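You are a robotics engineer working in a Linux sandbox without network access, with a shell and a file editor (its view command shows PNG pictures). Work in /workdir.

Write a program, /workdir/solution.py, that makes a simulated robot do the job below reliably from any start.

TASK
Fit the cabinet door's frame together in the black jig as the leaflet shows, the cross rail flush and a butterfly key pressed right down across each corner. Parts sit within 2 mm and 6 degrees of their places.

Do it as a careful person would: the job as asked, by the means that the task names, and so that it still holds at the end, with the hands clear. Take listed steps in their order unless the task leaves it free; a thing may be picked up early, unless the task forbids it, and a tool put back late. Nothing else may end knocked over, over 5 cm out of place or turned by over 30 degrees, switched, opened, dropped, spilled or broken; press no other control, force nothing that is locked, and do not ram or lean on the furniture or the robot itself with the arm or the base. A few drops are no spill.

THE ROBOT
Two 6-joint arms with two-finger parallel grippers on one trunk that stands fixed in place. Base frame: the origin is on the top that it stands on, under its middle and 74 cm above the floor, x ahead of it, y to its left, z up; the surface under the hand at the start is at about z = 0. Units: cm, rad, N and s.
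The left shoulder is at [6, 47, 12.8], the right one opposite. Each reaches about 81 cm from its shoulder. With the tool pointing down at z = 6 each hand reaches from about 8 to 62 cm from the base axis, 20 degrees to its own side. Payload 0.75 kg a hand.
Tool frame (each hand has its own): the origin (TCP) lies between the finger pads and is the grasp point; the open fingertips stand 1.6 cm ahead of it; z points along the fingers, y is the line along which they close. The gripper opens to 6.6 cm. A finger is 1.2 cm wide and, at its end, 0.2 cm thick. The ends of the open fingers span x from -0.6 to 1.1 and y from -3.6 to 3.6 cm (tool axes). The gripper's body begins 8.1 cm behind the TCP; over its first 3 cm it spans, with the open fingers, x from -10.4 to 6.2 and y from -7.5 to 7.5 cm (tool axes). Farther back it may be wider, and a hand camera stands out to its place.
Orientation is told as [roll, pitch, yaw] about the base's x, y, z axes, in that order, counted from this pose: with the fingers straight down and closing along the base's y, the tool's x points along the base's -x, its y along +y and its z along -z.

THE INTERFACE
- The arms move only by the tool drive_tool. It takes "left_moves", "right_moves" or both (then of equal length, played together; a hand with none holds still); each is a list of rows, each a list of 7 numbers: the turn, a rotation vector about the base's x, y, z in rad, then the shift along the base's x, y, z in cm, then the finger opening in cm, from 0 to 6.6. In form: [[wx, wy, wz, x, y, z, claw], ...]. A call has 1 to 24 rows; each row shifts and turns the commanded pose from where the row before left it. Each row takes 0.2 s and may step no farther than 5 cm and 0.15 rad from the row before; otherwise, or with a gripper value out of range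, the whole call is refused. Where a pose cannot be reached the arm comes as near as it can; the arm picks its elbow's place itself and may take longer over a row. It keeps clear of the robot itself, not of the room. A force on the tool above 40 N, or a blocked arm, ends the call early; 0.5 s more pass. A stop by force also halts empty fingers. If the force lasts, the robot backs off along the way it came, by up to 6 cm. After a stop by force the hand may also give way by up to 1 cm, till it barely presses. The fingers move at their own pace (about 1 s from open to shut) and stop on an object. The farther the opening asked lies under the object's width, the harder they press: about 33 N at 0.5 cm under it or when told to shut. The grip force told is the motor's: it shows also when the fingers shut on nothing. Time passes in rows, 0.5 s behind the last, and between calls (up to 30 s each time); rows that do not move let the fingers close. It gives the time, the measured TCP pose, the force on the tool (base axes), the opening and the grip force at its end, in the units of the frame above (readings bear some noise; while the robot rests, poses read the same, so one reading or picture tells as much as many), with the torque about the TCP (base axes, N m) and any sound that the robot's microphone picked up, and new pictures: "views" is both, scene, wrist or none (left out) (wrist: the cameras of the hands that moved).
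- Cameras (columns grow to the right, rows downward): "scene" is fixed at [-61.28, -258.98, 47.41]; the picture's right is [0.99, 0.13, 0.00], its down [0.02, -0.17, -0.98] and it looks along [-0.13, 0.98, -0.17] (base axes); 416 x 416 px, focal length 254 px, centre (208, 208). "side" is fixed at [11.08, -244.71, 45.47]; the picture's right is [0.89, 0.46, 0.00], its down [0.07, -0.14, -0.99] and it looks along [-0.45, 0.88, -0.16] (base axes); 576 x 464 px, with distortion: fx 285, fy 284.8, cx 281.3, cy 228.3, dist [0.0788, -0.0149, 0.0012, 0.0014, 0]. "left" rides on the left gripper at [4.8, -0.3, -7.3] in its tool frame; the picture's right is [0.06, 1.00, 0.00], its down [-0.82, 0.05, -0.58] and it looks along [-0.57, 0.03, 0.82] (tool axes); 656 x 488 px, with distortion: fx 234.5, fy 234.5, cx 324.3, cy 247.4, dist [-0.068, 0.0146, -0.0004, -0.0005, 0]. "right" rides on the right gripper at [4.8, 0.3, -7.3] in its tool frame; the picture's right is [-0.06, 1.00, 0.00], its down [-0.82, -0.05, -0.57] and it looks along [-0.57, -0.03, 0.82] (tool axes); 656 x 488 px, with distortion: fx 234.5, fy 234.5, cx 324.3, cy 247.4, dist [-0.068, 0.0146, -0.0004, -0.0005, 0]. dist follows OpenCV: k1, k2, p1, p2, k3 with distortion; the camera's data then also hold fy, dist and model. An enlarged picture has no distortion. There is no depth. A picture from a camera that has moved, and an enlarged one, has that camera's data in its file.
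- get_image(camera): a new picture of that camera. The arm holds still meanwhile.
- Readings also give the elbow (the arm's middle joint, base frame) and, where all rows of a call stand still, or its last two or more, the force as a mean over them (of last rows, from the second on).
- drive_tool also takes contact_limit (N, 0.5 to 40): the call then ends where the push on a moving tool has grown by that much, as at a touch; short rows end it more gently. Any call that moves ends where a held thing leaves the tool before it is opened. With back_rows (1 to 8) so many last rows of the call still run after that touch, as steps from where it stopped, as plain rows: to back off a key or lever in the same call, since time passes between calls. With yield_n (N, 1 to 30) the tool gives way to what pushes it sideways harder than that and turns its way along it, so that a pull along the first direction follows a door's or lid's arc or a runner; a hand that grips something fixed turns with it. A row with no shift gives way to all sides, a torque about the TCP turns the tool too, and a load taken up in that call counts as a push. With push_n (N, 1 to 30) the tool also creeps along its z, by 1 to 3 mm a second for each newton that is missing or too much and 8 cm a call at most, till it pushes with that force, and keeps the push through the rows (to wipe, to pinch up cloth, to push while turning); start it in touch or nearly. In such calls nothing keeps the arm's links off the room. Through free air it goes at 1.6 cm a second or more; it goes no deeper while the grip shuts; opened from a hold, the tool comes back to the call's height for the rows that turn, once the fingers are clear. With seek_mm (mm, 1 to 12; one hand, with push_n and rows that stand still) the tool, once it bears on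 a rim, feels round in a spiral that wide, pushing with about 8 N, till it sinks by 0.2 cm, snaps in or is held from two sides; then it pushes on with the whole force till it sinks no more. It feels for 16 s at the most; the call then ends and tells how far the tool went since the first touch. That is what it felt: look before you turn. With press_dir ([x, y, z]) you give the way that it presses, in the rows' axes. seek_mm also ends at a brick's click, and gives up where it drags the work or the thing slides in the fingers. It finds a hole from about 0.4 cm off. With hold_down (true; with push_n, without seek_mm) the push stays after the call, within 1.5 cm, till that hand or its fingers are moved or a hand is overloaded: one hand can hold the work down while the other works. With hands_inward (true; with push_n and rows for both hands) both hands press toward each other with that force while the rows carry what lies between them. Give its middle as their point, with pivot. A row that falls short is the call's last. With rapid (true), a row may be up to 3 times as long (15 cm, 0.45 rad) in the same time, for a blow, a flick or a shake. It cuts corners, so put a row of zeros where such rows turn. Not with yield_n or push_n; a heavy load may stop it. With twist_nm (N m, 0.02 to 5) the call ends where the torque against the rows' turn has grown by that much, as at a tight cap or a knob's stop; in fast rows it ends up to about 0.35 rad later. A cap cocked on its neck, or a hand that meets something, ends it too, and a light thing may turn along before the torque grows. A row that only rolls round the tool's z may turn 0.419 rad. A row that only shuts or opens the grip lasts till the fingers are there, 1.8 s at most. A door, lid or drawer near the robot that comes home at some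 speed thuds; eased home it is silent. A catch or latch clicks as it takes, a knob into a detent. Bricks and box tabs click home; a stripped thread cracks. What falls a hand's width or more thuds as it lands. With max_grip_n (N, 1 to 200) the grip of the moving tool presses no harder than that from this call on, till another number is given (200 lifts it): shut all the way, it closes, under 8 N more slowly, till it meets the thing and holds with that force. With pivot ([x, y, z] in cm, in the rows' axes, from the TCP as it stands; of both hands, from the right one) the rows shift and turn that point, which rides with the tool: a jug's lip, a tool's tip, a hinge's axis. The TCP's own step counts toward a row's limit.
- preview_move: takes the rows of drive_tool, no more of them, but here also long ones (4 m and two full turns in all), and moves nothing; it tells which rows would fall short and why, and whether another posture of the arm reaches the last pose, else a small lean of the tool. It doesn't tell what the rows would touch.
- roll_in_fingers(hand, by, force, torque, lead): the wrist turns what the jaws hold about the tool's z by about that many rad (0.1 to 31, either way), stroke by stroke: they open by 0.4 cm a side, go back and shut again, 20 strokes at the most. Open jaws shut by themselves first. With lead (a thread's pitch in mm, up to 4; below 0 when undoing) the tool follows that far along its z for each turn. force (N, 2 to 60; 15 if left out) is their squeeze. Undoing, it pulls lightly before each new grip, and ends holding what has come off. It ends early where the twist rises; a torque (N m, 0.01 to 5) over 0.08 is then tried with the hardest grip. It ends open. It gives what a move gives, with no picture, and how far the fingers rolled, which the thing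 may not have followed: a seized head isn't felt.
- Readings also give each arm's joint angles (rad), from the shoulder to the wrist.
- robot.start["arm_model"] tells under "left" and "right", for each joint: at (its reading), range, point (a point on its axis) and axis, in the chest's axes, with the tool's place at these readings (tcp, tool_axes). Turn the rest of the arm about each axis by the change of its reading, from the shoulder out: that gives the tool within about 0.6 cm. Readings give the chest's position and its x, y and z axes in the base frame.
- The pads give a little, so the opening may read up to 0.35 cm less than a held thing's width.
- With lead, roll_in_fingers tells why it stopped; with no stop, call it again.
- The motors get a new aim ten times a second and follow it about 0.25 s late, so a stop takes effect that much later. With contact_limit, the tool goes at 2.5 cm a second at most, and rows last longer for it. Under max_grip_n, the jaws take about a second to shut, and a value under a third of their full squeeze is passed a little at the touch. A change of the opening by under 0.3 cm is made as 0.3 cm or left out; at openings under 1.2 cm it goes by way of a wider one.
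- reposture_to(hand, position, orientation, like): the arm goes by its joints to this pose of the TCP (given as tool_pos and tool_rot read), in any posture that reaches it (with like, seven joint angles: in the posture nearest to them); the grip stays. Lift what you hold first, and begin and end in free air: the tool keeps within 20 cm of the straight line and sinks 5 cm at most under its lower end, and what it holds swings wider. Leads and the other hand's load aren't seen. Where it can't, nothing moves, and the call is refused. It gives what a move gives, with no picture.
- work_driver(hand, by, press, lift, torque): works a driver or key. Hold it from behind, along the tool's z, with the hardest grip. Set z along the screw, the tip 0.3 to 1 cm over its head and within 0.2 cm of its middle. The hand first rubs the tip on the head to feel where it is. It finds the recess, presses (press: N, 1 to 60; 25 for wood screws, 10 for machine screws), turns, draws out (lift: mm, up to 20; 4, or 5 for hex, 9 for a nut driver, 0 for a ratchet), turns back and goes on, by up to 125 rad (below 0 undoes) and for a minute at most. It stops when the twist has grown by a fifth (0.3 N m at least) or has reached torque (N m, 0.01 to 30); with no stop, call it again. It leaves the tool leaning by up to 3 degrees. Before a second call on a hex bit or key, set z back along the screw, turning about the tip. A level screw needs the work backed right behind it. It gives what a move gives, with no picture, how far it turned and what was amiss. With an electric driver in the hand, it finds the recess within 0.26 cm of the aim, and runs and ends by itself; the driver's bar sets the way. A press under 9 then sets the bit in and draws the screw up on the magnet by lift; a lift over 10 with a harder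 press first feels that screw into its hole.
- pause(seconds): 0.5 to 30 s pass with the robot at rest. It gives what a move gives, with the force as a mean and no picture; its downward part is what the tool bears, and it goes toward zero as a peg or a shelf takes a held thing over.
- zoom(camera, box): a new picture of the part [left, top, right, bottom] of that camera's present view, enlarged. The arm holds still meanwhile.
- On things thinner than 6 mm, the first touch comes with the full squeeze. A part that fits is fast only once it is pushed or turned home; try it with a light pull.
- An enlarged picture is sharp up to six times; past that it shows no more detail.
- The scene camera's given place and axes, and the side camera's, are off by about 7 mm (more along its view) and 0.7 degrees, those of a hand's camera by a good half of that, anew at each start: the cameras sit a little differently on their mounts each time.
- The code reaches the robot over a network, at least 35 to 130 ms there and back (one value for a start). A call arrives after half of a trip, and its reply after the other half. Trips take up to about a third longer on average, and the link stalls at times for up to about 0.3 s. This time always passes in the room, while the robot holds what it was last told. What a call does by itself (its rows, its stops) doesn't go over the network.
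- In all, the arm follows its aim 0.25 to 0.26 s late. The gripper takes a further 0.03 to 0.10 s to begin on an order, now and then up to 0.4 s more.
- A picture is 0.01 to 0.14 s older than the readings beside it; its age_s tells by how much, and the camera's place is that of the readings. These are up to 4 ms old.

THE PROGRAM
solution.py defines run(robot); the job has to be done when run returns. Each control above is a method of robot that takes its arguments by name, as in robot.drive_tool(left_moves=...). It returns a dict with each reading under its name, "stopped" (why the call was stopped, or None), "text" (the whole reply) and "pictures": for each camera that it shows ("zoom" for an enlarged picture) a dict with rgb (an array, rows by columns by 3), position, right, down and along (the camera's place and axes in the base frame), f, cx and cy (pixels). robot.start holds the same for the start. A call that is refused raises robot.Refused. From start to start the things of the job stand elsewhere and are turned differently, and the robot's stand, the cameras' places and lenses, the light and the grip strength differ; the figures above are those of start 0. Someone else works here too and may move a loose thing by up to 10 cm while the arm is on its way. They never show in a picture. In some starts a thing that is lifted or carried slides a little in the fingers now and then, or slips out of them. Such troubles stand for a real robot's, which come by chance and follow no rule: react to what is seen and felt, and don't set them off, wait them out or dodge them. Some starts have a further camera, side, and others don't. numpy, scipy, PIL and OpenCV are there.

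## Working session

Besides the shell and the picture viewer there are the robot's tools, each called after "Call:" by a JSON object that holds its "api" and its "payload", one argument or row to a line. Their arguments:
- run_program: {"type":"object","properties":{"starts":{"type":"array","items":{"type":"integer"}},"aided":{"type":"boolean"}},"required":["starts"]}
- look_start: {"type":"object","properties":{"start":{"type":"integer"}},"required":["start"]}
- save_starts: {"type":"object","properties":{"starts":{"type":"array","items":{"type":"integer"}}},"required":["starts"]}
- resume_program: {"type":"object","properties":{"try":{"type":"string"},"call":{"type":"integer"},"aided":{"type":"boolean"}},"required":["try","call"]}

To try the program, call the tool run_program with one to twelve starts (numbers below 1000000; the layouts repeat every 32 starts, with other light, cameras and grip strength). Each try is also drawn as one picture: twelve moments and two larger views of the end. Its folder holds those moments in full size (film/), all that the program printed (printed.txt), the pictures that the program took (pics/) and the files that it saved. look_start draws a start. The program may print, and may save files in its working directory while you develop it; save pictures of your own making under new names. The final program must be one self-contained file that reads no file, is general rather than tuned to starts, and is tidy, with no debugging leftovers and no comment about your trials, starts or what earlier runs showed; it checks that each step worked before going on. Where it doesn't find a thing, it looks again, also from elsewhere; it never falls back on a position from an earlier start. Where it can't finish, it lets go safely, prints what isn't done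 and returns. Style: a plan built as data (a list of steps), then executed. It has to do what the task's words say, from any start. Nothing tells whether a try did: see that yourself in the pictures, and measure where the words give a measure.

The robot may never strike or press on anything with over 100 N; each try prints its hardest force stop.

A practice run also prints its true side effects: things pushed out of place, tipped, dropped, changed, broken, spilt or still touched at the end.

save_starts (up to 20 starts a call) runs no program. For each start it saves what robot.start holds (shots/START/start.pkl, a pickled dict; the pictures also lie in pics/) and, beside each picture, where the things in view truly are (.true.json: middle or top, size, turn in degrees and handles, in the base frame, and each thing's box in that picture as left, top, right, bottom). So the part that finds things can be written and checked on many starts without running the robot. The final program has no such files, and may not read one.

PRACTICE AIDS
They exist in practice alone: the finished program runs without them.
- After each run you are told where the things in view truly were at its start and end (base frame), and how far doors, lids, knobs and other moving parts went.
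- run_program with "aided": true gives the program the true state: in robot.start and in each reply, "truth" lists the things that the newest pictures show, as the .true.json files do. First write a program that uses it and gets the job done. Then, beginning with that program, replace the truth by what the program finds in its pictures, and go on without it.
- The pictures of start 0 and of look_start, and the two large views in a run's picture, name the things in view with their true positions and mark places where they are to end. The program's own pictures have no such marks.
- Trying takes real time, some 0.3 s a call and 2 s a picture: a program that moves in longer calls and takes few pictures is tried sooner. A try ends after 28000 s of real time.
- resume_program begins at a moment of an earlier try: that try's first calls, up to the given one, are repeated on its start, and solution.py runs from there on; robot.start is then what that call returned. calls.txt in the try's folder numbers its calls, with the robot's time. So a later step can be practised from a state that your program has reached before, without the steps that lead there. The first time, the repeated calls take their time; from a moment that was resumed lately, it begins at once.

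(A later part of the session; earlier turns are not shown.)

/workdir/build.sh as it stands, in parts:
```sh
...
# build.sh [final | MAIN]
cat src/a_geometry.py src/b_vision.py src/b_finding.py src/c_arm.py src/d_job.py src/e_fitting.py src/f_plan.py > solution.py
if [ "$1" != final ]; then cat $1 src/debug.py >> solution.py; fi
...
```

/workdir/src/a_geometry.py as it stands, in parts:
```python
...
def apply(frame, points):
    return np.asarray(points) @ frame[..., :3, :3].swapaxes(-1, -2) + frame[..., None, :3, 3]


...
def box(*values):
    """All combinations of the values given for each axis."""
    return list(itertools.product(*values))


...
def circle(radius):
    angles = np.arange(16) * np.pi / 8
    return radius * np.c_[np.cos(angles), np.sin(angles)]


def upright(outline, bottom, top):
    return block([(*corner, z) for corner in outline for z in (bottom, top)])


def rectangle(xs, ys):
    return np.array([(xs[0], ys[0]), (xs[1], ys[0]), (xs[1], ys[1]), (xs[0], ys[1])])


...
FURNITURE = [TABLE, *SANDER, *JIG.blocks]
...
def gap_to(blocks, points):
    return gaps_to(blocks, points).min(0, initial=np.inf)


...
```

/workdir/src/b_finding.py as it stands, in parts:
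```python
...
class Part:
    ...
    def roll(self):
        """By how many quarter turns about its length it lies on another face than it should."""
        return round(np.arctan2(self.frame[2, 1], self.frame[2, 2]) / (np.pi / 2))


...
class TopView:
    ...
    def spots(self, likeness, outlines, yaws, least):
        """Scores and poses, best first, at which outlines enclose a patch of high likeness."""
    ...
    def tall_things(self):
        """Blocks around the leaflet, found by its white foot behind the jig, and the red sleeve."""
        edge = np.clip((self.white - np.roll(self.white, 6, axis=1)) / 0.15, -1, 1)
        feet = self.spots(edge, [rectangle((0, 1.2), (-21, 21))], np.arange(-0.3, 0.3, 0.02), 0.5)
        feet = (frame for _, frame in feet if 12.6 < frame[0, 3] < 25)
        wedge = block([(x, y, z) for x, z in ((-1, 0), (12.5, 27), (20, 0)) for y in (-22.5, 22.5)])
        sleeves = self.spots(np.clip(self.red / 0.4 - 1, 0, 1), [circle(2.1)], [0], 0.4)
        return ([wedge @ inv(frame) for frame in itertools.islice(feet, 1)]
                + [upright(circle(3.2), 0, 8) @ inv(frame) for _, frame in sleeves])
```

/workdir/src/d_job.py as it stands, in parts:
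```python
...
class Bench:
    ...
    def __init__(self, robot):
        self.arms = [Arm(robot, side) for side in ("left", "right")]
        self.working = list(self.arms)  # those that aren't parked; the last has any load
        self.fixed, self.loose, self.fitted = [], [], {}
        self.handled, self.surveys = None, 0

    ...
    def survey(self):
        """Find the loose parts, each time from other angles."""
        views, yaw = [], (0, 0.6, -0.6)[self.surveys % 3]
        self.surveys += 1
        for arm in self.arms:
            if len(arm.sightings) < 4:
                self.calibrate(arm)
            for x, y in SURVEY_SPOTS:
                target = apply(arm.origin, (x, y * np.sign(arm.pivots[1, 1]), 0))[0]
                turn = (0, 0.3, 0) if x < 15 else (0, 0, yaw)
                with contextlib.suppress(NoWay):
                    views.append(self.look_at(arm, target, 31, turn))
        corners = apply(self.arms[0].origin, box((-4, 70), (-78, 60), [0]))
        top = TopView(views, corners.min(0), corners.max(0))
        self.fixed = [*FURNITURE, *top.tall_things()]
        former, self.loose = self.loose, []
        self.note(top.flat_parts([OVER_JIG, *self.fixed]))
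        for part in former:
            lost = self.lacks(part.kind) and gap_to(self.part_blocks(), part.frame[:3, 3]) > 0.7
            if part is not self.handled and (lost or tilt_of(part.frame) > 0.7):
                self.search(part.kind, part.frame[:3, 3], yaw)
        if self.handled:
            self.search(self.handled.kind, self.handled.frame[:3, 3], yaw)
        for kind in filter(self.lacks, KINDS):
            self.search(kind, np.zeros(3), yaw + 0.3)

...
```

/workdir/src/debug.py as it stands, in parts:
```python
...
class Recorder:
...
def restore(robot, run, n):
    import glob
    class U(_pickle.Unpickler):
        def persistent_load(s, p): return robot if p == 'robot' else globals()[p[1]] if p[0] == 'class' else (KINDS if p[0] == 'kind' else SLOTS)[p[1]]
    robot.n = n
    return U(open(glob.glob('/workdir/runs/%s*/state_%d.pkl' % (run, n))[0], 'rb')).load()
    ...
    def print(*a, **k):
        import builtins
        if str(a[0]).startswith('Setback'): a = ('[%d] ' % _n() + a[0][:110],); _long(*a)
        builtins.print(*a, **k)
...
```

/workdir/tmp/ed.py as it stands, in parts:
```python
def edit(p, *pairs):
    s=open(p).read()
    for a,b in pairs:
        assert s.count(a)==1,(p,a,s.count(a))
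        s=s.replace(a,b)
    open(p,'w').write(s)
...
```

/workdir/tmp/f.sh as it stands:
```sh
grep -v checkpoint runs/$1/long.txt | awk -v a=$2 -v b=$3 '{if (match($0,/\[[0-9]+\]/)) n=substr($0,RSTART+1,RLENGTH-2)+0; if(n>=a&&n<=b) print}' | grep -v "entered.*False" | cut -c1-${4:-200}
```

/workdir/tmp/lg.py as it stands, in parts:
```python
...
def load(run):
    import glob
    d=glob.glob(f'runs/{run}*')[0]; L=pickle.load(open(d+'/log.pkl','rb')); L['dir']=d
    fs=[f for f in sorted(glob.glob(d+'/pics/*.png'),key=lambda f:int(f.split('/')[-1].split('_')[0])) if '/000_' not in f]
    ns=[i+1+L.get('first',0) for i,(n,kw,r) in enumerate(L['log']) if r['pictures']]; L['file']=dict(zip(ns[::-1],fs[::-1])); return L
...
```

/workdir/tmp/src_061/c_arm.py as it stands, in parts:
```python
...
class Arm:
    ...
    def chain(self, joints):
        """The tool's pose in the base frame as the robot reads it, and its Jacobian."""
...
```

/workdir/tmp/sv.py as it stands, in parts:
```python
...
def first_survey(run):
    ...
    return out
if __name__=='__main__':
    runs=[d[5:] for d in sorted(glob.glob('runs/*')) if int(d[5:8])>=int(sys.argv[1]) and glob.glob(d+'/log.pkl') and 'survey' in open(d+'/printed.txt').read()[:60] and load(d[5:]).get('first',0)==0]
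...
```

```bash
cd /workdir && sh tmp/f.sh runs/065_start187 72 180 260; echo ....; grep -n "settle False" runs/065_start187/long.txt | cut -c1-300; awk '/near right key|far right key/{f=1} f' runs/065_start187/long.txt | cut -c1-260 | head -60
```

```text
....
114:  [632] settle False n 20 wig 12 -0.5,-0.4,9.6*(8) -0.6,-0.8,9.5*(10) -0.4,-0.7,9.4*(10) -0.6,-0.5,9.2*(10) -0.2,-1.0,9.3*(10) -0.2,-0.5,9.1*(12) -0.2,-0.5,9.1*(10) -0.2,-0.8,8.9*(11) 14 4 -10 F 6 8 13
118:  [658] settle False n 20 wig 12 -0.8,0.1,9.6*(7) -0.9,-0.4,10.0*(10) -0.4,0.1,10.0*(9) -1.3,0.5,9.5*(9) -0.8,-0.3,9.8*(12) -0.9,0.3,9.3*(9) -1.1,0.4,9.1*(11) -0.6,-0.5,9.8*(12) 4 5 -9 F 9 11 13
122:  [689] settle False n 25 wig 12 -0.7,0.2,10.1*(7) -0.8,0.2,10.1*(7) -0.8,0.5,9.9*(10) -1.1,0.6,9.7*(7) -0.8,0.2,9.8*(9) -1.1,0.7,9.4*(11) -0.8,0.7,9.6*(11) -0.0,-0.5,10.3*(10) 20 8 -0 F 8 10 13
== checkpoint far right key 590
[590] far right key right span 3.0 cost 0.0 lean 0.00 spot 0.0 
  [593] locate K1.00/86 -0.44 0.04 -0.21 0.01
  [599] locate K0.99/122 -0.00 0.04 0.10 0.01
  [607] load w 2.88 K0.98/121 K0.89/110 K0.25/122 K0.92/110 K0.90/110 K0.42/80 K0.95/110 -0.089 -0.102 0.090 -0.004 0.007 -0.004
  [610] load w 2.88 K0.80/111 K0.80/111 K0.80/111 K0.50/105 K0.82/111 K0.82/111 K0.52/104 -0.014 0.002 -0.215 0.012 -0.006 0.009
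  [610] gauge J0.95/116 R0.81/109 S0.84/108 0.072 0.002 -0.001 0.000 0.000 -0.048
== checkpoint gauge 610
  [632] settle False n 20 wig 12 -0.5,-0.4,9.6*(8) -0.6,-0.8,9.5*(10) -0.4,-0.7,9.4*(10) -0.6,-0.5,9.2*(10) -0.2,-1.0,9.3*(10) -0.2,-0.5,9.1*(12) -0.2,-0.5,9.1*(10) -0.2,-0.8,8.9*(11) 14 4 -10 F 6 8 13
  [636] load w 2.9 K0.88/113 K0.86/111 K0.83/111 K0.52/105 K0.85/113 K0.87/112 K0.58/106 0.021 -0.023 0.110 -0.050 -0.003 0.020
  [636] gauge J0.94/123 R0.96/110 S0.85/108 0.119 -0.051 -0.013 0.000 0.000 -0.048
== checkpoint gauge 636
  [658] settle False n 20 wig 12 -0.8,0.1,9.6*(7) -0.9,-0.4,10.0*(10) -0.4,0.1,10.0*(9) -1.3,0.5,9.5*(9) -0.8,-0.3,9.8*(12) -0.9,0.3,9.3*(9) -1.1,0.4,9.1*(11) -0.6,-0.5,9.8*(12) 4 5 -9 F 9 11 13
  [662] load w 2.9 K0.90/111 K0.89/111 K0.90/111 K0.52/107 K0.90/114 K0.91/111 K0.55/105 0.001 0.013 0.081 -0.032 -0.004 -0.001
  [662] gauge J0.94/126 R0.98/112 S0.92/106 0.108 -0.034 -0.008 0.000 0.000 -0.058
== checkpoint gauge 662
  [689] settle False n 25 wig 12 -0.7,0.2,10.1*(7) -0.8,0.2,10.1*(7) -0.8,0.5,9.9*(10) -1.1,0.6,9.7*(7) -0.8,0.2,9.8*(9) -1.1,0.7,9.4*(11) -0.8,0.7,9.6*(11) -0.0,-0.5,10.3*(10) 20 8 -0 F 8 10 13
  [693] load w 2.88 K0.90/110 K0.88/110 K0.88/110 K0.90/110 K0.86/110 K0.87/110 K0.92/110 -0.004 -0.022 0.070 -0.024 -0.001 -0.006
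  [693] gauge J0.94/126 R0.99/114 S0.77/106 0.104 -0.033 -0.008 0.000 0.000 -0.047
== checkpoint gauge 693
  [705] settle True n 10 wig 4 0.5,0.8,12.1(0) -0.2,-0.3,11.3(0) -1.1,0.1,10.1(3) -1.3,0.2,10.0(4) -1.6,0.3,9.6*(5) -1.7,-0.1,9.7*(6) -1.2,-0.2,8.2*(6) -1.5,-0.2,4.0*(2) -2 6 -6 F 2 1 4
  [709] entered butterfly key K0.94/70 K0.93/70 K0.69/70 0.00 0.01 0.29 -0.02 -0.00 0.00 True
  [725] confirm far right key True K0.88/170 K0.88/171 0.05 0.02 -0.08 -0.016 -0.007 -0.025
== checkpoint near right key 725
[725] near right key right span 3.0 cost 0.2 lean 0.15 spot 0.0 
  [728] locate K1.00/70 -0.11 0.47 0.20 -0.03
  [734] locate K1.00/73 -0.02 0.02 -0.10 -0.00
  [743] load w 2.88 K0.86/111 K0.86/111 K0.85/111 K0.85/111 K0.85/111 K0.85/111 K0.84/111 0.082 -0.017 -0.072 -0.008 0.001 0.007
  [746] load w 2.88 K0.99/111 K0.98/111 K1.00/111 K1.00/111 K0.99/111 K0.99/111 K1.00/111 0.001 -0.007 0.004 -0.001 -0.000 0.000
  [746] gauge J0.86/100 R0.98/106 S0.97/115 -0.113 -0.058 0.050 0.000 0.000 -0.037
== checkpoint gauge 746
  [759] settle True n 11 wig 1 0.1,-0.1,14.6(0) -0.6,0.7,12.4(0) 0.2,0.1,10.5(1) 0.3,0.3,10.2(3) -0.0,0.4,9.5(5) 0.4,0.6,4.9*(1) 0.7,0.5,2.1(1) 0.5,0.7,1.4(3) -1 10 -4 F 1 0 6
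  [763] entered butterfly key K0.81/70 K0.84/70 K0.86/70 -0.10 0.00 0.31 0.03 0.06 0.00 True
  [779] confirm far rail True R0.82/538 R0.82/535 R0.44/550 -0.07 -0.04 0.04 -0.023 0.002 -0.004
  [779] confirm near rail True R0.91/662 R0.91/662 R0.89/589 -0.02 -0.03 0.03 0.009 -0.005 -0.002
  [779] confirm left side True S0.89/349 S0.90/349 S0.33/450 -0.11 -0.05 0.00 -0.017 -0.002 -0.002
  [779] confirm right side True S0.86/448 S0.86/448 S0.84/424 0.01 -0.03 0.04 0.013 0.001 -0.001
  [779] confirm cross rail True C0.71/588 C0.71/588 C0.42/692 -0.05 -0.06 0.03 0.003 -0.010 -0.016
  [779] confirm near left key True K0.87/179 K0.87/178 0.05 0.04 -0.05 -0.006 -0.005 -0.004
  [779] confirm far right key True K0.85/171 K0.85/171 0.08 0.01 -0.06 -0.015 -0.012 -0.037
  [779] confirm near right key True K0.93/154 K0.93/154 -0.06 -0.06 0.05 0.030 0.025 -0.017
  [783] confirm far rail True R0.88/581 R0.88/582 R0.48/603 -0.06 -0.01 0.05 -0.019 0.001 -0.003
  [783] confirm near rail True R0.89/593 R0.89/593 R0.91/523 -0.04 -0.03 0.02 0.014 -0.002 -0.001
  [783] confirm left side True S0.81/404 S0.81/404 S0.41/491 -0.08 -0.03 0.05 -0.012 -0.009 0.002
  [783] confirm right side True S0.94/284 S0.94/284 S0.95/277 -0.03 -0.03 0.09 0.000 0.001 -0.001
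  [783] confirm cross rail True C0.74/588 C0.74/588 C0.50/692 -0.10 -0.08 0.07 -0.009 -0.012 -0.020
  [783] confirm near left key True K0.89/179 K0.89/179 0.02 0.04 -0.05 -0.015 0.004 -0.002
  [783] confirm near right key True K0.85/155 K0.85/155 -0.09 -0.02 0.07 0.029 0.013 -0.035
  [787] confirm far rail True R0.86/663 R0.86/661 R0.42/729 -0.07 -0.03 0.02 -0.014 0.010 -0.008
  [787] confirm near rail True R0.97/417 R0.97/417 R0.94/362 0.04 -0.05 0.09 -0.010 -0.008 0.001
  [787] confirm left side True S0.79/424 S0.79/428 S0.20/538 0.02 -0.03 0.02 -0.015 -0.010 0.003
  [787] confirm right side True S0.96/270 S0.96/270 S0.98/251 -0.23 -0.07 0.11 -0.010 0.004 0.000
  [787] confirm cross rail True C0.80/588 C0.80/588 C0.48/692 0.09 -0.09 0.02 -0.018 0.004 -0.009
  [787] confirm far left key True K0.81/165 K0.82/165 0.04 0.07 -0.03 0.035 0.015 -0.009
  [787] confirm near left key True K0.89/178 K0.89/178 0.03 0.05 -0.04 0.006 0.004 0.003
  [787] confirm far right key True K0.89/175 K0.90/175 0.07 0.01 -0.00 -0.009 0.002 -0.037grep: runs/runs/065_start187/long.txt: No such file or directory
```

```bash
cd /workdir && sh tmp/f.sh runs/065_start179 370 520 260; cat tmp/ov.py
```

```text
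"""ov.py RUN first_call last_call [scale] [cols]: pictures with fits drawn"""
import sys; sys.path[:0]=['tmp']
from lg import *; import solution as S, cv2
L=load(sys.argv[1]); a,b=int(sys.argv[2]),int(sys.argv[3]); sc=float(sys.argv[4]) if len(sys.argv)>4 else 1; cols=int(sys.argv[5]) if len(sys.argv)>5 else 3
F={}
for n in L['notes']:
    if n[0]=='fit':
        for d in n[3]:
            if a<=d['n']<=b: F.setdefault(d['n'],[d,{}])[1][n[1],tuple((n[7][:2,3]/4).round())]=n
ims=[]
for k in sorted(L['file']):
    if not a<=k<=b: continue
    if k not in F: im=np.array(Image.open(L['file'][k]).convert('RGB')); txt=''
    else:
        d,fs=F[k]; v=thaw(S,L,d); im=v.rgb.copy(); txt=''
        for (name,_),n in fs.items():
            sh=getattr(S,name); sh=getattr(sh,'shape',sh)
            im=draw(S,v,sh,n[7],n[6],im,(0,255,0) if n[8]>.65 else (255,0,0)); txt+=' %s%.2f'%(name[0],n[8])
        for sd in (1,-1):
            for u in v.project(S.apply(v.tool,S.finger_corners(v.width,sd)[:4])): cv2.circle(im,tuple(u.round().astype(int)),1,(255,0,255),-1)
    im=cv2.resize(im,None,fx=656/max(im.shape[1],im.shape[0]*656/488),fy=656/max(im.shape[1],im.shape[0]*656/488),interpolation=cv2.INTER_AREA)
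    cv2.putText(im,str(k)+txt,(5,22),0,.7,(255,255,0),2); ims.append(im)
mont(ims,min(cols,len(ims)),'tmp/a.png',sc)grep: runs/runs/065_start179/long.txt: No such file or directory
```

```bash
cd /workdir && sh tmp/f.sh 065_start187 72 200 260; echo; sh tmp/f.sh 065_start179 370 560 260
```

```text
[72] survey llsscbbbb tall 2 cal [6, 6]
[72] far rail left span 4.0 cost 1.4 lean 0.30 spot 1.3 
  [76] locate R1.00/244 0.10 -0.06 0.08 0.00
  [82] locate R1.00/229 0.03 -0.03 -0.03 -0.00
  [91] load w 3.92 R1.00/184 R1.00/184 R1.00/184 R1.00/184 R1.00/184 R1.00/184 R1.00/184 0.101 -0.081 0.093 -0.002 -0.002 0.003
  [93] load w 3.92 R0.92/184 R0.92/184 R0.92/184 R0.92/184 R0.92/184 R0.92/184 R0.92/184 0.014 0.007 0.008 -0.001 0.002 0.002
  [93] gauge J0.87/71 0.025 0.018 0.086 -0.000 -0.001 0.002
  [112] settle True n 17 wig 6 -0.5,-1.3,3.4(1) -0.5,-1.3,3.5(6) -0.4,-1.6,3.4*(7) -0.4,-1.7,3.2*(7) -0.7,-1.1,2.8*(9) -0.7,-1.1,2.8*(10) -0.8,-1.1,3.0*(9) -1.0,-0.8,2.6*(8) -9 19 -22 F -6 9 10
  [120] confirm far rail False R0.94/777 R0.94/777 -0.15 -0.05 0.35 -0.049 0.030 0.000
  [124] confirm far rail False R0.96/831 R0.96/831 -0.14 -0.06 0.36 -0.049 0.031 0.001
  [129] confirm far rail False R0.95/829 R0.95/829 -0.15 -0.07 0.32 -0.046 0.030 0.001
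[129] Setback in 'fit the far rail': the far rail is not in its place
  [175] entered long rail R0.94/751 R0.94/752 R0.94/752 -0.18 -0.08 0.34 -0.04 0.03 0.00 True
  [175] search long rail 8 0 0 cpu 21 -11.0 18.7 -1.4 t0.01 | 7.6 -0.2 0.3 t0.05
[175] survey llsscbbbb tall 2 cal [12, 8]
[175] far rail right span 4.0 cost -18.9 lean 0.30 spot -1.3 
  [178] locate R0.96/242 -0.06 0.11 0.10 -0.00
  [183] locate R0.96/227 0.01 0.03 -0.01 0.00
  [192] load w 3.92 R0.78/187 R0.87/186 R0.87/186 R0.87/186 R0.87/186 R0.87/186 R0.53/184 0.216 0.075 -0.061 0.001 0.000 0.006
  [194] load w 3.92 R0.87/186 R0.87/186 R0.87/186 R0.87/186 R0.87/186 R0.87/186 R0.87/186 -0.000 0.004 -0.004 0.002 0.000 0.000
  [194] gauge J0.98/60 0.092 0.049 0.045 -0.001 0.000 -0.001

[370] cross rail right span 2.6 cost 0.0 lean 0.00 spot 0.0 
  [376] locate C0.90/273 0.05 0.20 -0.24 0.00
  [382] locate C0.94/261 0.03 0.05 0.13 -0.01
  [390] load w 2.5 C0.79/180 C0.84/183 C0.83/183 C0.67/184 C0.84/183 C0.85/183 C0.67/184 -0.100 -0.080 0.035 0.003 -0.030 0.005
  [392] load w 2.5 C0.92/183 C0.92/183 C0.92/184 C0.64/179 C0.93/183 C0.93/183 C0.65/179 -0.003 0.005 -0.006 0.000 0.000 -0.003
  [392] gauge J0.92/79 R0.99/95 R1.00/4 0.003 0.070 0.025 0.000 0.000 0.004
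  [410] settle True n 16 wig 5 -1.9,-0.3,6.9(2) -2.0,-0.6,5.2(3) -1.8,-0.3,5.1(5) -1.8,-0.3,5.1*(6) -1.9,-0.4,5.0*(7) -1.4,0.1,3.6*(7) -1.3,0.3,3.3*(8) -1.2,0.5,2.5*(8) 6 -11 -12 F -6 -7 12
  [414] entered cross rail C0.74/270 C0.73/248 C0.73/269 -0.29 0.11 0.04 -0.01 0.00 -0.01 True
  [436] confirm cross rail False C0.54/486 C0.83/588 -0.06 0.23 0.50 -0.008 0.063 -0.025
  [440] confirm cross rail False C0.48/588 C0.82/588 -0.10 0.21 0.53 -0.007 0.065 -0.021
  [445] confirm cross rail False C0.66/483 C0.86/588 -0.03 0.23 0.49 -0.012 0.060 -0.026
[445] Setback in 'fit the cross rail': the cross rail is not in its place
  [493] entered cross rail C0.67/478 C0.85/588 C0.84/588 -0.11 0.21 0.55 -0.01 0.07 -0.02 True
  [493] search cross rail 0 0 0 cpu 19 -0.1 0.2 0.6 t0.07
[493] survey cbbbb tall 2 cal [6, 22]
[493] cross rail right span 2.6 cost -20.0 lean 0.00 spot 0.0 
  [496] locate C0.93/246 -0.11 0.02 -0.23 0.00
  [501] locate C0.87/257 0.06 0.06 0.26 0.00
  [509] load w 2.5 C0.87/183 C0.87/183 C0.87/183 C0.50/178 C0.87/183 C0.87/183 C0.51/178 -0.085 -0.068 -0.003 0.001 -0.018 -0.010
  [511] load w 2.5 C0.90/183 C0.90/183 C0.91/183 C0.56/181 C0.91/183 C0.90/183 C0.58/180 -0.002 0.003 -0.001 0.000 0.000 -0.000
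  [511] gauge J0.80/76 R1.00/90 R1.00/4 -0.080 0.084 0.038 0.000 0.000 0.004
  [526] settle True n 13 wig 1 -0.9,-0.4,12.9(1) -1.2,0.3,11.5(2) -1.3,0.3,8.8(2) -1.1,0.3,8.7(4) -1.6,-1.7,3.3*(1) -1.8,-1.7,2.5(2) -1.6,-1.5,-0.1(2) -1.6,-1.5,-0.1(4) 1 11 -6 F -4 -5 8
  [530] entered cross rail C0.74/246 C0.73/249 C0.64/250 -0.08 -0.03 -0.13 0.01 0.04 -0.00 True
  [547] confirm cross rail True C0.82/588 C0.82/588 C0.46/692 0.11 0.04 -0.03 -0.006 0.002 0.002
[547] far left key right span 3.0 cost 1.2 lean 0.30 spot 0.0 
  [550] locate K1.00/122 -0.09 0.10 -0.08 0.02
  [556] locate K0.99/122 0.00 -0.00 -0.03 -0.00
```

```bash
cd /workdir && cat > tmp/tall.py <<'E'
import sys,glob; sys.path[:0]=['tmp']
from lg import *; import solution as S
class R: pass
for run in sys.argv[1:]:
    L=load(run); st=sorted(int(f.split('_')[-1][:-4]) for f in glob.glob(L['dir']+'/state_*.pkl'))
    last=None
    for n in st:
        j=S.restore(R(),run,n); j=j[0] if isinstance(j,tuple) else j
        ex=j.fixed[len(S.FURNITURE):]
        d=[]
        for p in ex:
            g=np.array(S.box(np.arange(-80,80,1.),np.arange(-80,80,1.),[1.]))
            ins=g[S.gap_to([p],g)<0]
            d.append((len(p),ins.mean(0).round(1).tolist()))
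        if d!=last: print(run,n,d); last=d
    tr={}
    for _,_,r in L['log']:
        t=r.get('truth') or []
        for x in (t['things'] if isinstance(t,dict) else t):
            if 'maple' not in x['name'] and 'walnut' not in x['name']: tr[x['name']]=S.apply(j.arms[0].origin,x.get('centre',x.get('top')))[0].round(1).tolist()
    print(tr)
E
python tmp/tall.py 065_start179 063_start140
```

```text
065_start179 3 []
065_start179 76 [(5, [26.0, 0.0, 1.0]), (18, [-5.7, 48.2, 1.0]), (18, [-3.8, 49.8, 1.0])]
065_start179 488 [(5, [26.0, 0.0, 1.0]), (18, [-5.5, 48.3, 1.0])]
065_start179 694 [(5, [26.0, 0.0, 1.0])]
{'cabinet door leaflet': [25.5, -0.5, 11.8], 'new sanding sleeve': [-6.0, 47.9, 2.3], 'worn sanding sleeve': [0.9, 65.5, 10.9], 'spindle knob': [0.9, 65.4, 17.2], 'clamping washer': [0.9, 65.4, 15.5], 'rubber drum': [0.9, 65.5, 11.0], 'sanding machine leaflet': [25.3, 87.0, 11.8], 'blue scrap tray': [-3.1, 87.9, 0.3]}
063_start140 71 [(5, [26.0, 1.0, 1.0]), (18, [-3.3, 48.3, 1.0])]
063_start140 152 [(5, [25.2, 1.0, 1.0]), (18, [-4.6, 48.1, 1.0]), (18, [-5.0, 50.7, 1.0])]
{'cabinet door leaflet': [26.3, 1.5, 11.6], 'new sanding sleeve': [-4.6, 48.8, 2.2], 'spindle knob': [2.6, 66.4, 16.9], 'clamping washer': [2.6, 66.4, 15.2], 'worn sanding sleeve': [2.5, 66.3, 10.6], 'sanding machine leaflet': [26.8, 87.9, 11.0], 'blue scrap tray': [-1.7, 88.8, -0.1], 'rubber drum': [2.5, 66.3, 10.7]}
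```

```bash
cd /workdir && cat > tmp/sl.py <<'E'
import sys,glob,itertools; sys.path[:0]=['tmp']
from sv import *
def two(run):
    try: j,top,tr=first_survey(run)
    except Exception as e: return run,'skip '+repr(e)[:60]
    sl=[(round(float(s),2),f[:2,3].round().tolist()) for s,f in itertools.islice(top.spots(np.clip(top.red/0.4-1,0,1),[S.circle(2.1)],[0],0.1),3)]
    edge=np.clip((top.white-np.roll(top.white,6,axis=1))/0.15,-1,1)
    ft=[(round(float(s),2),round(float(f[0,3]))) for s,f in itertools.islice(((s,f) for s,f in top.spots(edge,[S.rectangle((0,1.2),(-21,21))],np.arange(-0.3,0.3,0.02),0.3) if 12.6<f[0,3]<25),1)]
    return run,sl,ft
if __name__=='__main__':
    runs=[d[5:] for d in sorted(glob.glob('runs/06[345]*'))]
    for r in Pool(2).imap(two,runs): print(*r)
E
time python tmp/sl.py
```

```text
063_start137 [(0.68, [-4.0, 48.0]), (0.21, [-13.0, -53.0]), (0.15, [-6.0, 46.0])] [(0.88, 16)]
063_start140 [(0.53, [-3.0, 48.0]), (0.29, [-5.0, 49.0]), (0.17, [-5.0, 47.0])] [(0.8, 16)]
063_start160 [(0.65, [-6.0, 48.0]), (0.27, [-6.0, 50.0]), (0.2, [-25.0, -54.0])] [(1.02, 16)]
063_start161 [(0.67, [-5.0, 48.0]), (0.2, [-13.0, -52.0]), (0.16, [-4.0, 46.0])] [(0.89, 15)]
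063_start162 [(0.64, [-5.0, 48.0]), (0.25, [-3.0, 49.0]), (0.13, [20.0, 84.0])] [(0.91, 16)]
063_start163 [(0.68, [-4.0, 48.0]), (0.18, [-14.0, -52.0]), (0.16, [-3.0, 50.0])] [(0.92, 16)]
063_start164 [(0.61, [-5.0, 48.0]), (0.29, [-3.0, 50.0]), (0.25, [-24.0, -54.0])] [(0.76, 15)]
063_start165 [(0.64, [-5.0, 48.0]), (0.29, [-4.0, 50.0]), (0.27, [-25.0, -54.0])] [(0.98, 15)]
063_start166 [(0.49, [-4.0, 49.0]), (0.38, [-6.0, 48.0]), (0.19, [0.0, 56.0])] [(0.99, 16)]
063_start167 [(0.61, [-5.0, 48.0]), (0.31, [-4.0, 50.0]), (0.28, [-25.0, -54.0])] [(0.78, 15)]
063_start168 [(0.66, [-5.0, 49.0]), (0.23, [-4.0, 47.0]), (0.17, [-13.0, -52.0])] [(0.92, 16)]
063_start169 [(0.65, [-5.0, 49.0]), (0.24, [-5.0, 46.0]), (0.16, [-3.0, 47.0])] [(0.84, 16)]
064_start118 [(0.65, [-5.0, 48.0]), (0.31, [-6.0, 50.0]), (0.2, [-17.0, -54.0])] [(0.88, 15)]
064_start142 [(0.6, [-5.0, 48.0]), (0.35, [-4.0, 50.0]), (0.29, [-24.0, -54.0])] [(0.88, 15)]
064_start166 [(0.49, [-4.0, 49.0]), (0.38, [-6.0, 48.0]), (0.18, [15.0, -54.0])] [(0.96, 16)]
064_start170 [(0.7, [-4.0, 49.0]), (0.21, [-5.0, 47.0]), (0.13, [-19.0, -52.0])] [(0.84, 15)]
064_start171 [(0.63, [-5.0, 48.0]), (0.31, [-5.0, 51.0]), (0.25, [-25.0, -54.0])] [(0.94, 16)]
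064_start172 [(0.65, [-4.0, 48.0]), (0.32, [-3.0, 50.0]), (0.2, [-9.0, -52.0])] [(0.87, 16)]
064_start173 [(0.64, [-5.0, 49.0]), (0.24, [-4.0, 47.0]), (0.19, [-13.0, -52.0])] [(0.96, 16)]
064_start174 [(0.65, [-5.0, 48.0]), (0.3, [-3.0, 50.0]), (0.25, [-24.0, -54.0])] [(0.88, 15)]
064_start175 [(0.66, [-5.0, 49.0]), (0.3, [-5.0, 46.0]), (0.19, [-14.0, -52.0])] [(0.98, 16)]
064_start176 [(0.66, [-5.0, 49.0]), (0.22, [-6.0, 47.0]), (0.18, [-13.0, -52.0])] [(0.79, 15)]
064_start177 [(0.64, [-5.0, 48.0]), (0.31, [-24.0, -54.0]), (0.27, [-3.0, 50.0])] [(0.9, 15)]
064_start178 [(0.63, [-6.0, 48.0]), (0.34, [-7.0, 50.0]), (0.19, [-19.0, -52.0])] [(0.98, 15)]
065_start179 skip TypeError("'float' object is not subscriptable")
065_start180 [(0.48, [-4.0, 49.0]), (0.38, [-6.0, 48.0]), (0.2, [0.0, 56.0])] [(0.72, 13)]
065_start181 [(0.64, [-5.0, 48.0]), (0.21, [-4.0, 50.0]), (0.19, [-13.0, -52.0])] [(0.93, 16)]
065_start182 [(0.66, [-5.0, 48.0]), (0.27, [-5.0, 51.0]), (0.24, [-17.0, -55.0])] [(0.85, 15)]
065_start183 [(0.64, [-6.0, 49.0]), (0.29, [-5.0, 46.0]), (0.18, [-14.0, -52.0])] [(0.93, 15)]
065_start184 [(0.66, [-5.0, 49.0]), (0.22, [-6.0, 46.0]), (0.18, [-3.0, 47.0])] [(0.97, 16)]
065_start185 [(0.72, [-6.0, 48.0]), (0.31, [-7.0, 50.0]), (0.26, [-24.0, -54.0])] [(0.9, 16)]
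065_start186 [(0.66, [-4.0, 49.0]), (0.23, [-5.0, 46.0]), (0.17, [9.0, -54.0])] [(0.86, 16)]
065_start187 [(0.67, [-5.0, 49.0]), (0.2, [-18.0, -52.0]), (0.2, [-6.0, 46.0])] [(0.83, 15)]
065_start188 [(0.64, [-5.0, 49.0]), (0.25, [-4.0, 47.0]), (0.2, [6.0, -54.0])] [(0.98, 15)]
065_start189 [(0.67, [-6.0, 49.0]), (0.27, [-5.0, 47.0]), (0.16, [-13.0, -52.0])] [(0.83, 15)]
065_start190 [(0.69, [-5.0, 48.0]), (0.25, [-24.0, -54.0]), (0.19, [-4.0, 50.0])] [(0.96, 15)]
real	1m30.044s
user	2m51.527s
sys	0m6.054s
```

```bash
cd /workdir && cp -r src tmp/src_065 && python - <<'E'
import sys; sys.path[:0]=['tmp']
from ed import *
edit('src/b_finding.py',
("""        sleeves = self.spots(np.clip(self.red / 0.4 - 1, 0, 1), [circle(2.1)], [0], 0.4)
        return ([wedge @ inv(frame) for frame in itertools.islice(feet, 1)]
                + [upright(circle(3.2), 0, 8) @ inv(frame) for _, frame in sleeves])
""","""        sleeves = self.spots(np.clip(self.red / 0.4 - 1, 0, 1), [circle(2.1)], [0], 0.35)
        things = {"leaflet": [wedge @ inv(frame) for frame in itertools.islice(feet, 1)],
                  "sleeve": [upright(circle(3.2), 0, 8) @ inv(frame) for _, frame in sleeves]}
        return {name: blocks for name, blocks in things.items() if blocks}
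"""))
edit('src/d_job.py',
("""        self.fixed, self.loose, self.fitted = [], [], {}
""","""        self.fixed, self.tall, self.loose, self.fitted = [], {}, [], {}
"""),
("""        self.fixed = [*FURNITURE, *top.tall_things()]
""","""        self.tall.update(top.tall_things())
        self.fixed = list(itertools.chain(FURNITURE, *self.tall.values()))
"""))
E
diff -r tmp/src_065 src; ./build.sh && echo built
```

```text
diff -r tmp/src_065/b_finding.py src/b_finding.py
185,187c185,188
<         sleeves = self.spots(np.clip(self.red / 0.4 - 1, 0, 1), [circle(2.1)], [0], 0.4)
<         return ([wedge @ inv(frame) for frame in itertools.islice(feet, 1)]
<                 + [upright(circle(3.2), 0, 8) @ inv(frame) for _, frame in sleeves])
---
>         sleeves = self.spots(np.clip(self.red / 0.4 - 1, 0, 1), [circle(2.1)], [0], 0.35)
>         things = {"leaflet": [wedge @ inv(frame) for frame in itertools.islice(feet, 1)],
>                   "sleeve": [upright(circle(3.2), 0, 8) @ inv(frame) for _, frame in sleeves]}
>         return {name: blocks for name, blocks in things.items() if blocks}
diff -r tmp/src_065/d_job.py src/d_job.py
99c99
<         self.fixed, self.loose, self.fitted = [], [], {}
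---
>         self.fixed, self.tall, self.loose, self.fitted = [], {}, [], {}
197c197,198
<         self.fixed = [*FURNITURE, *top.tall_things()]
---
>         self.tall.update(top.tall_things())
>         self.fixed = list(itertools.chain(FURNITURE, *self.tall.values()))
built
```

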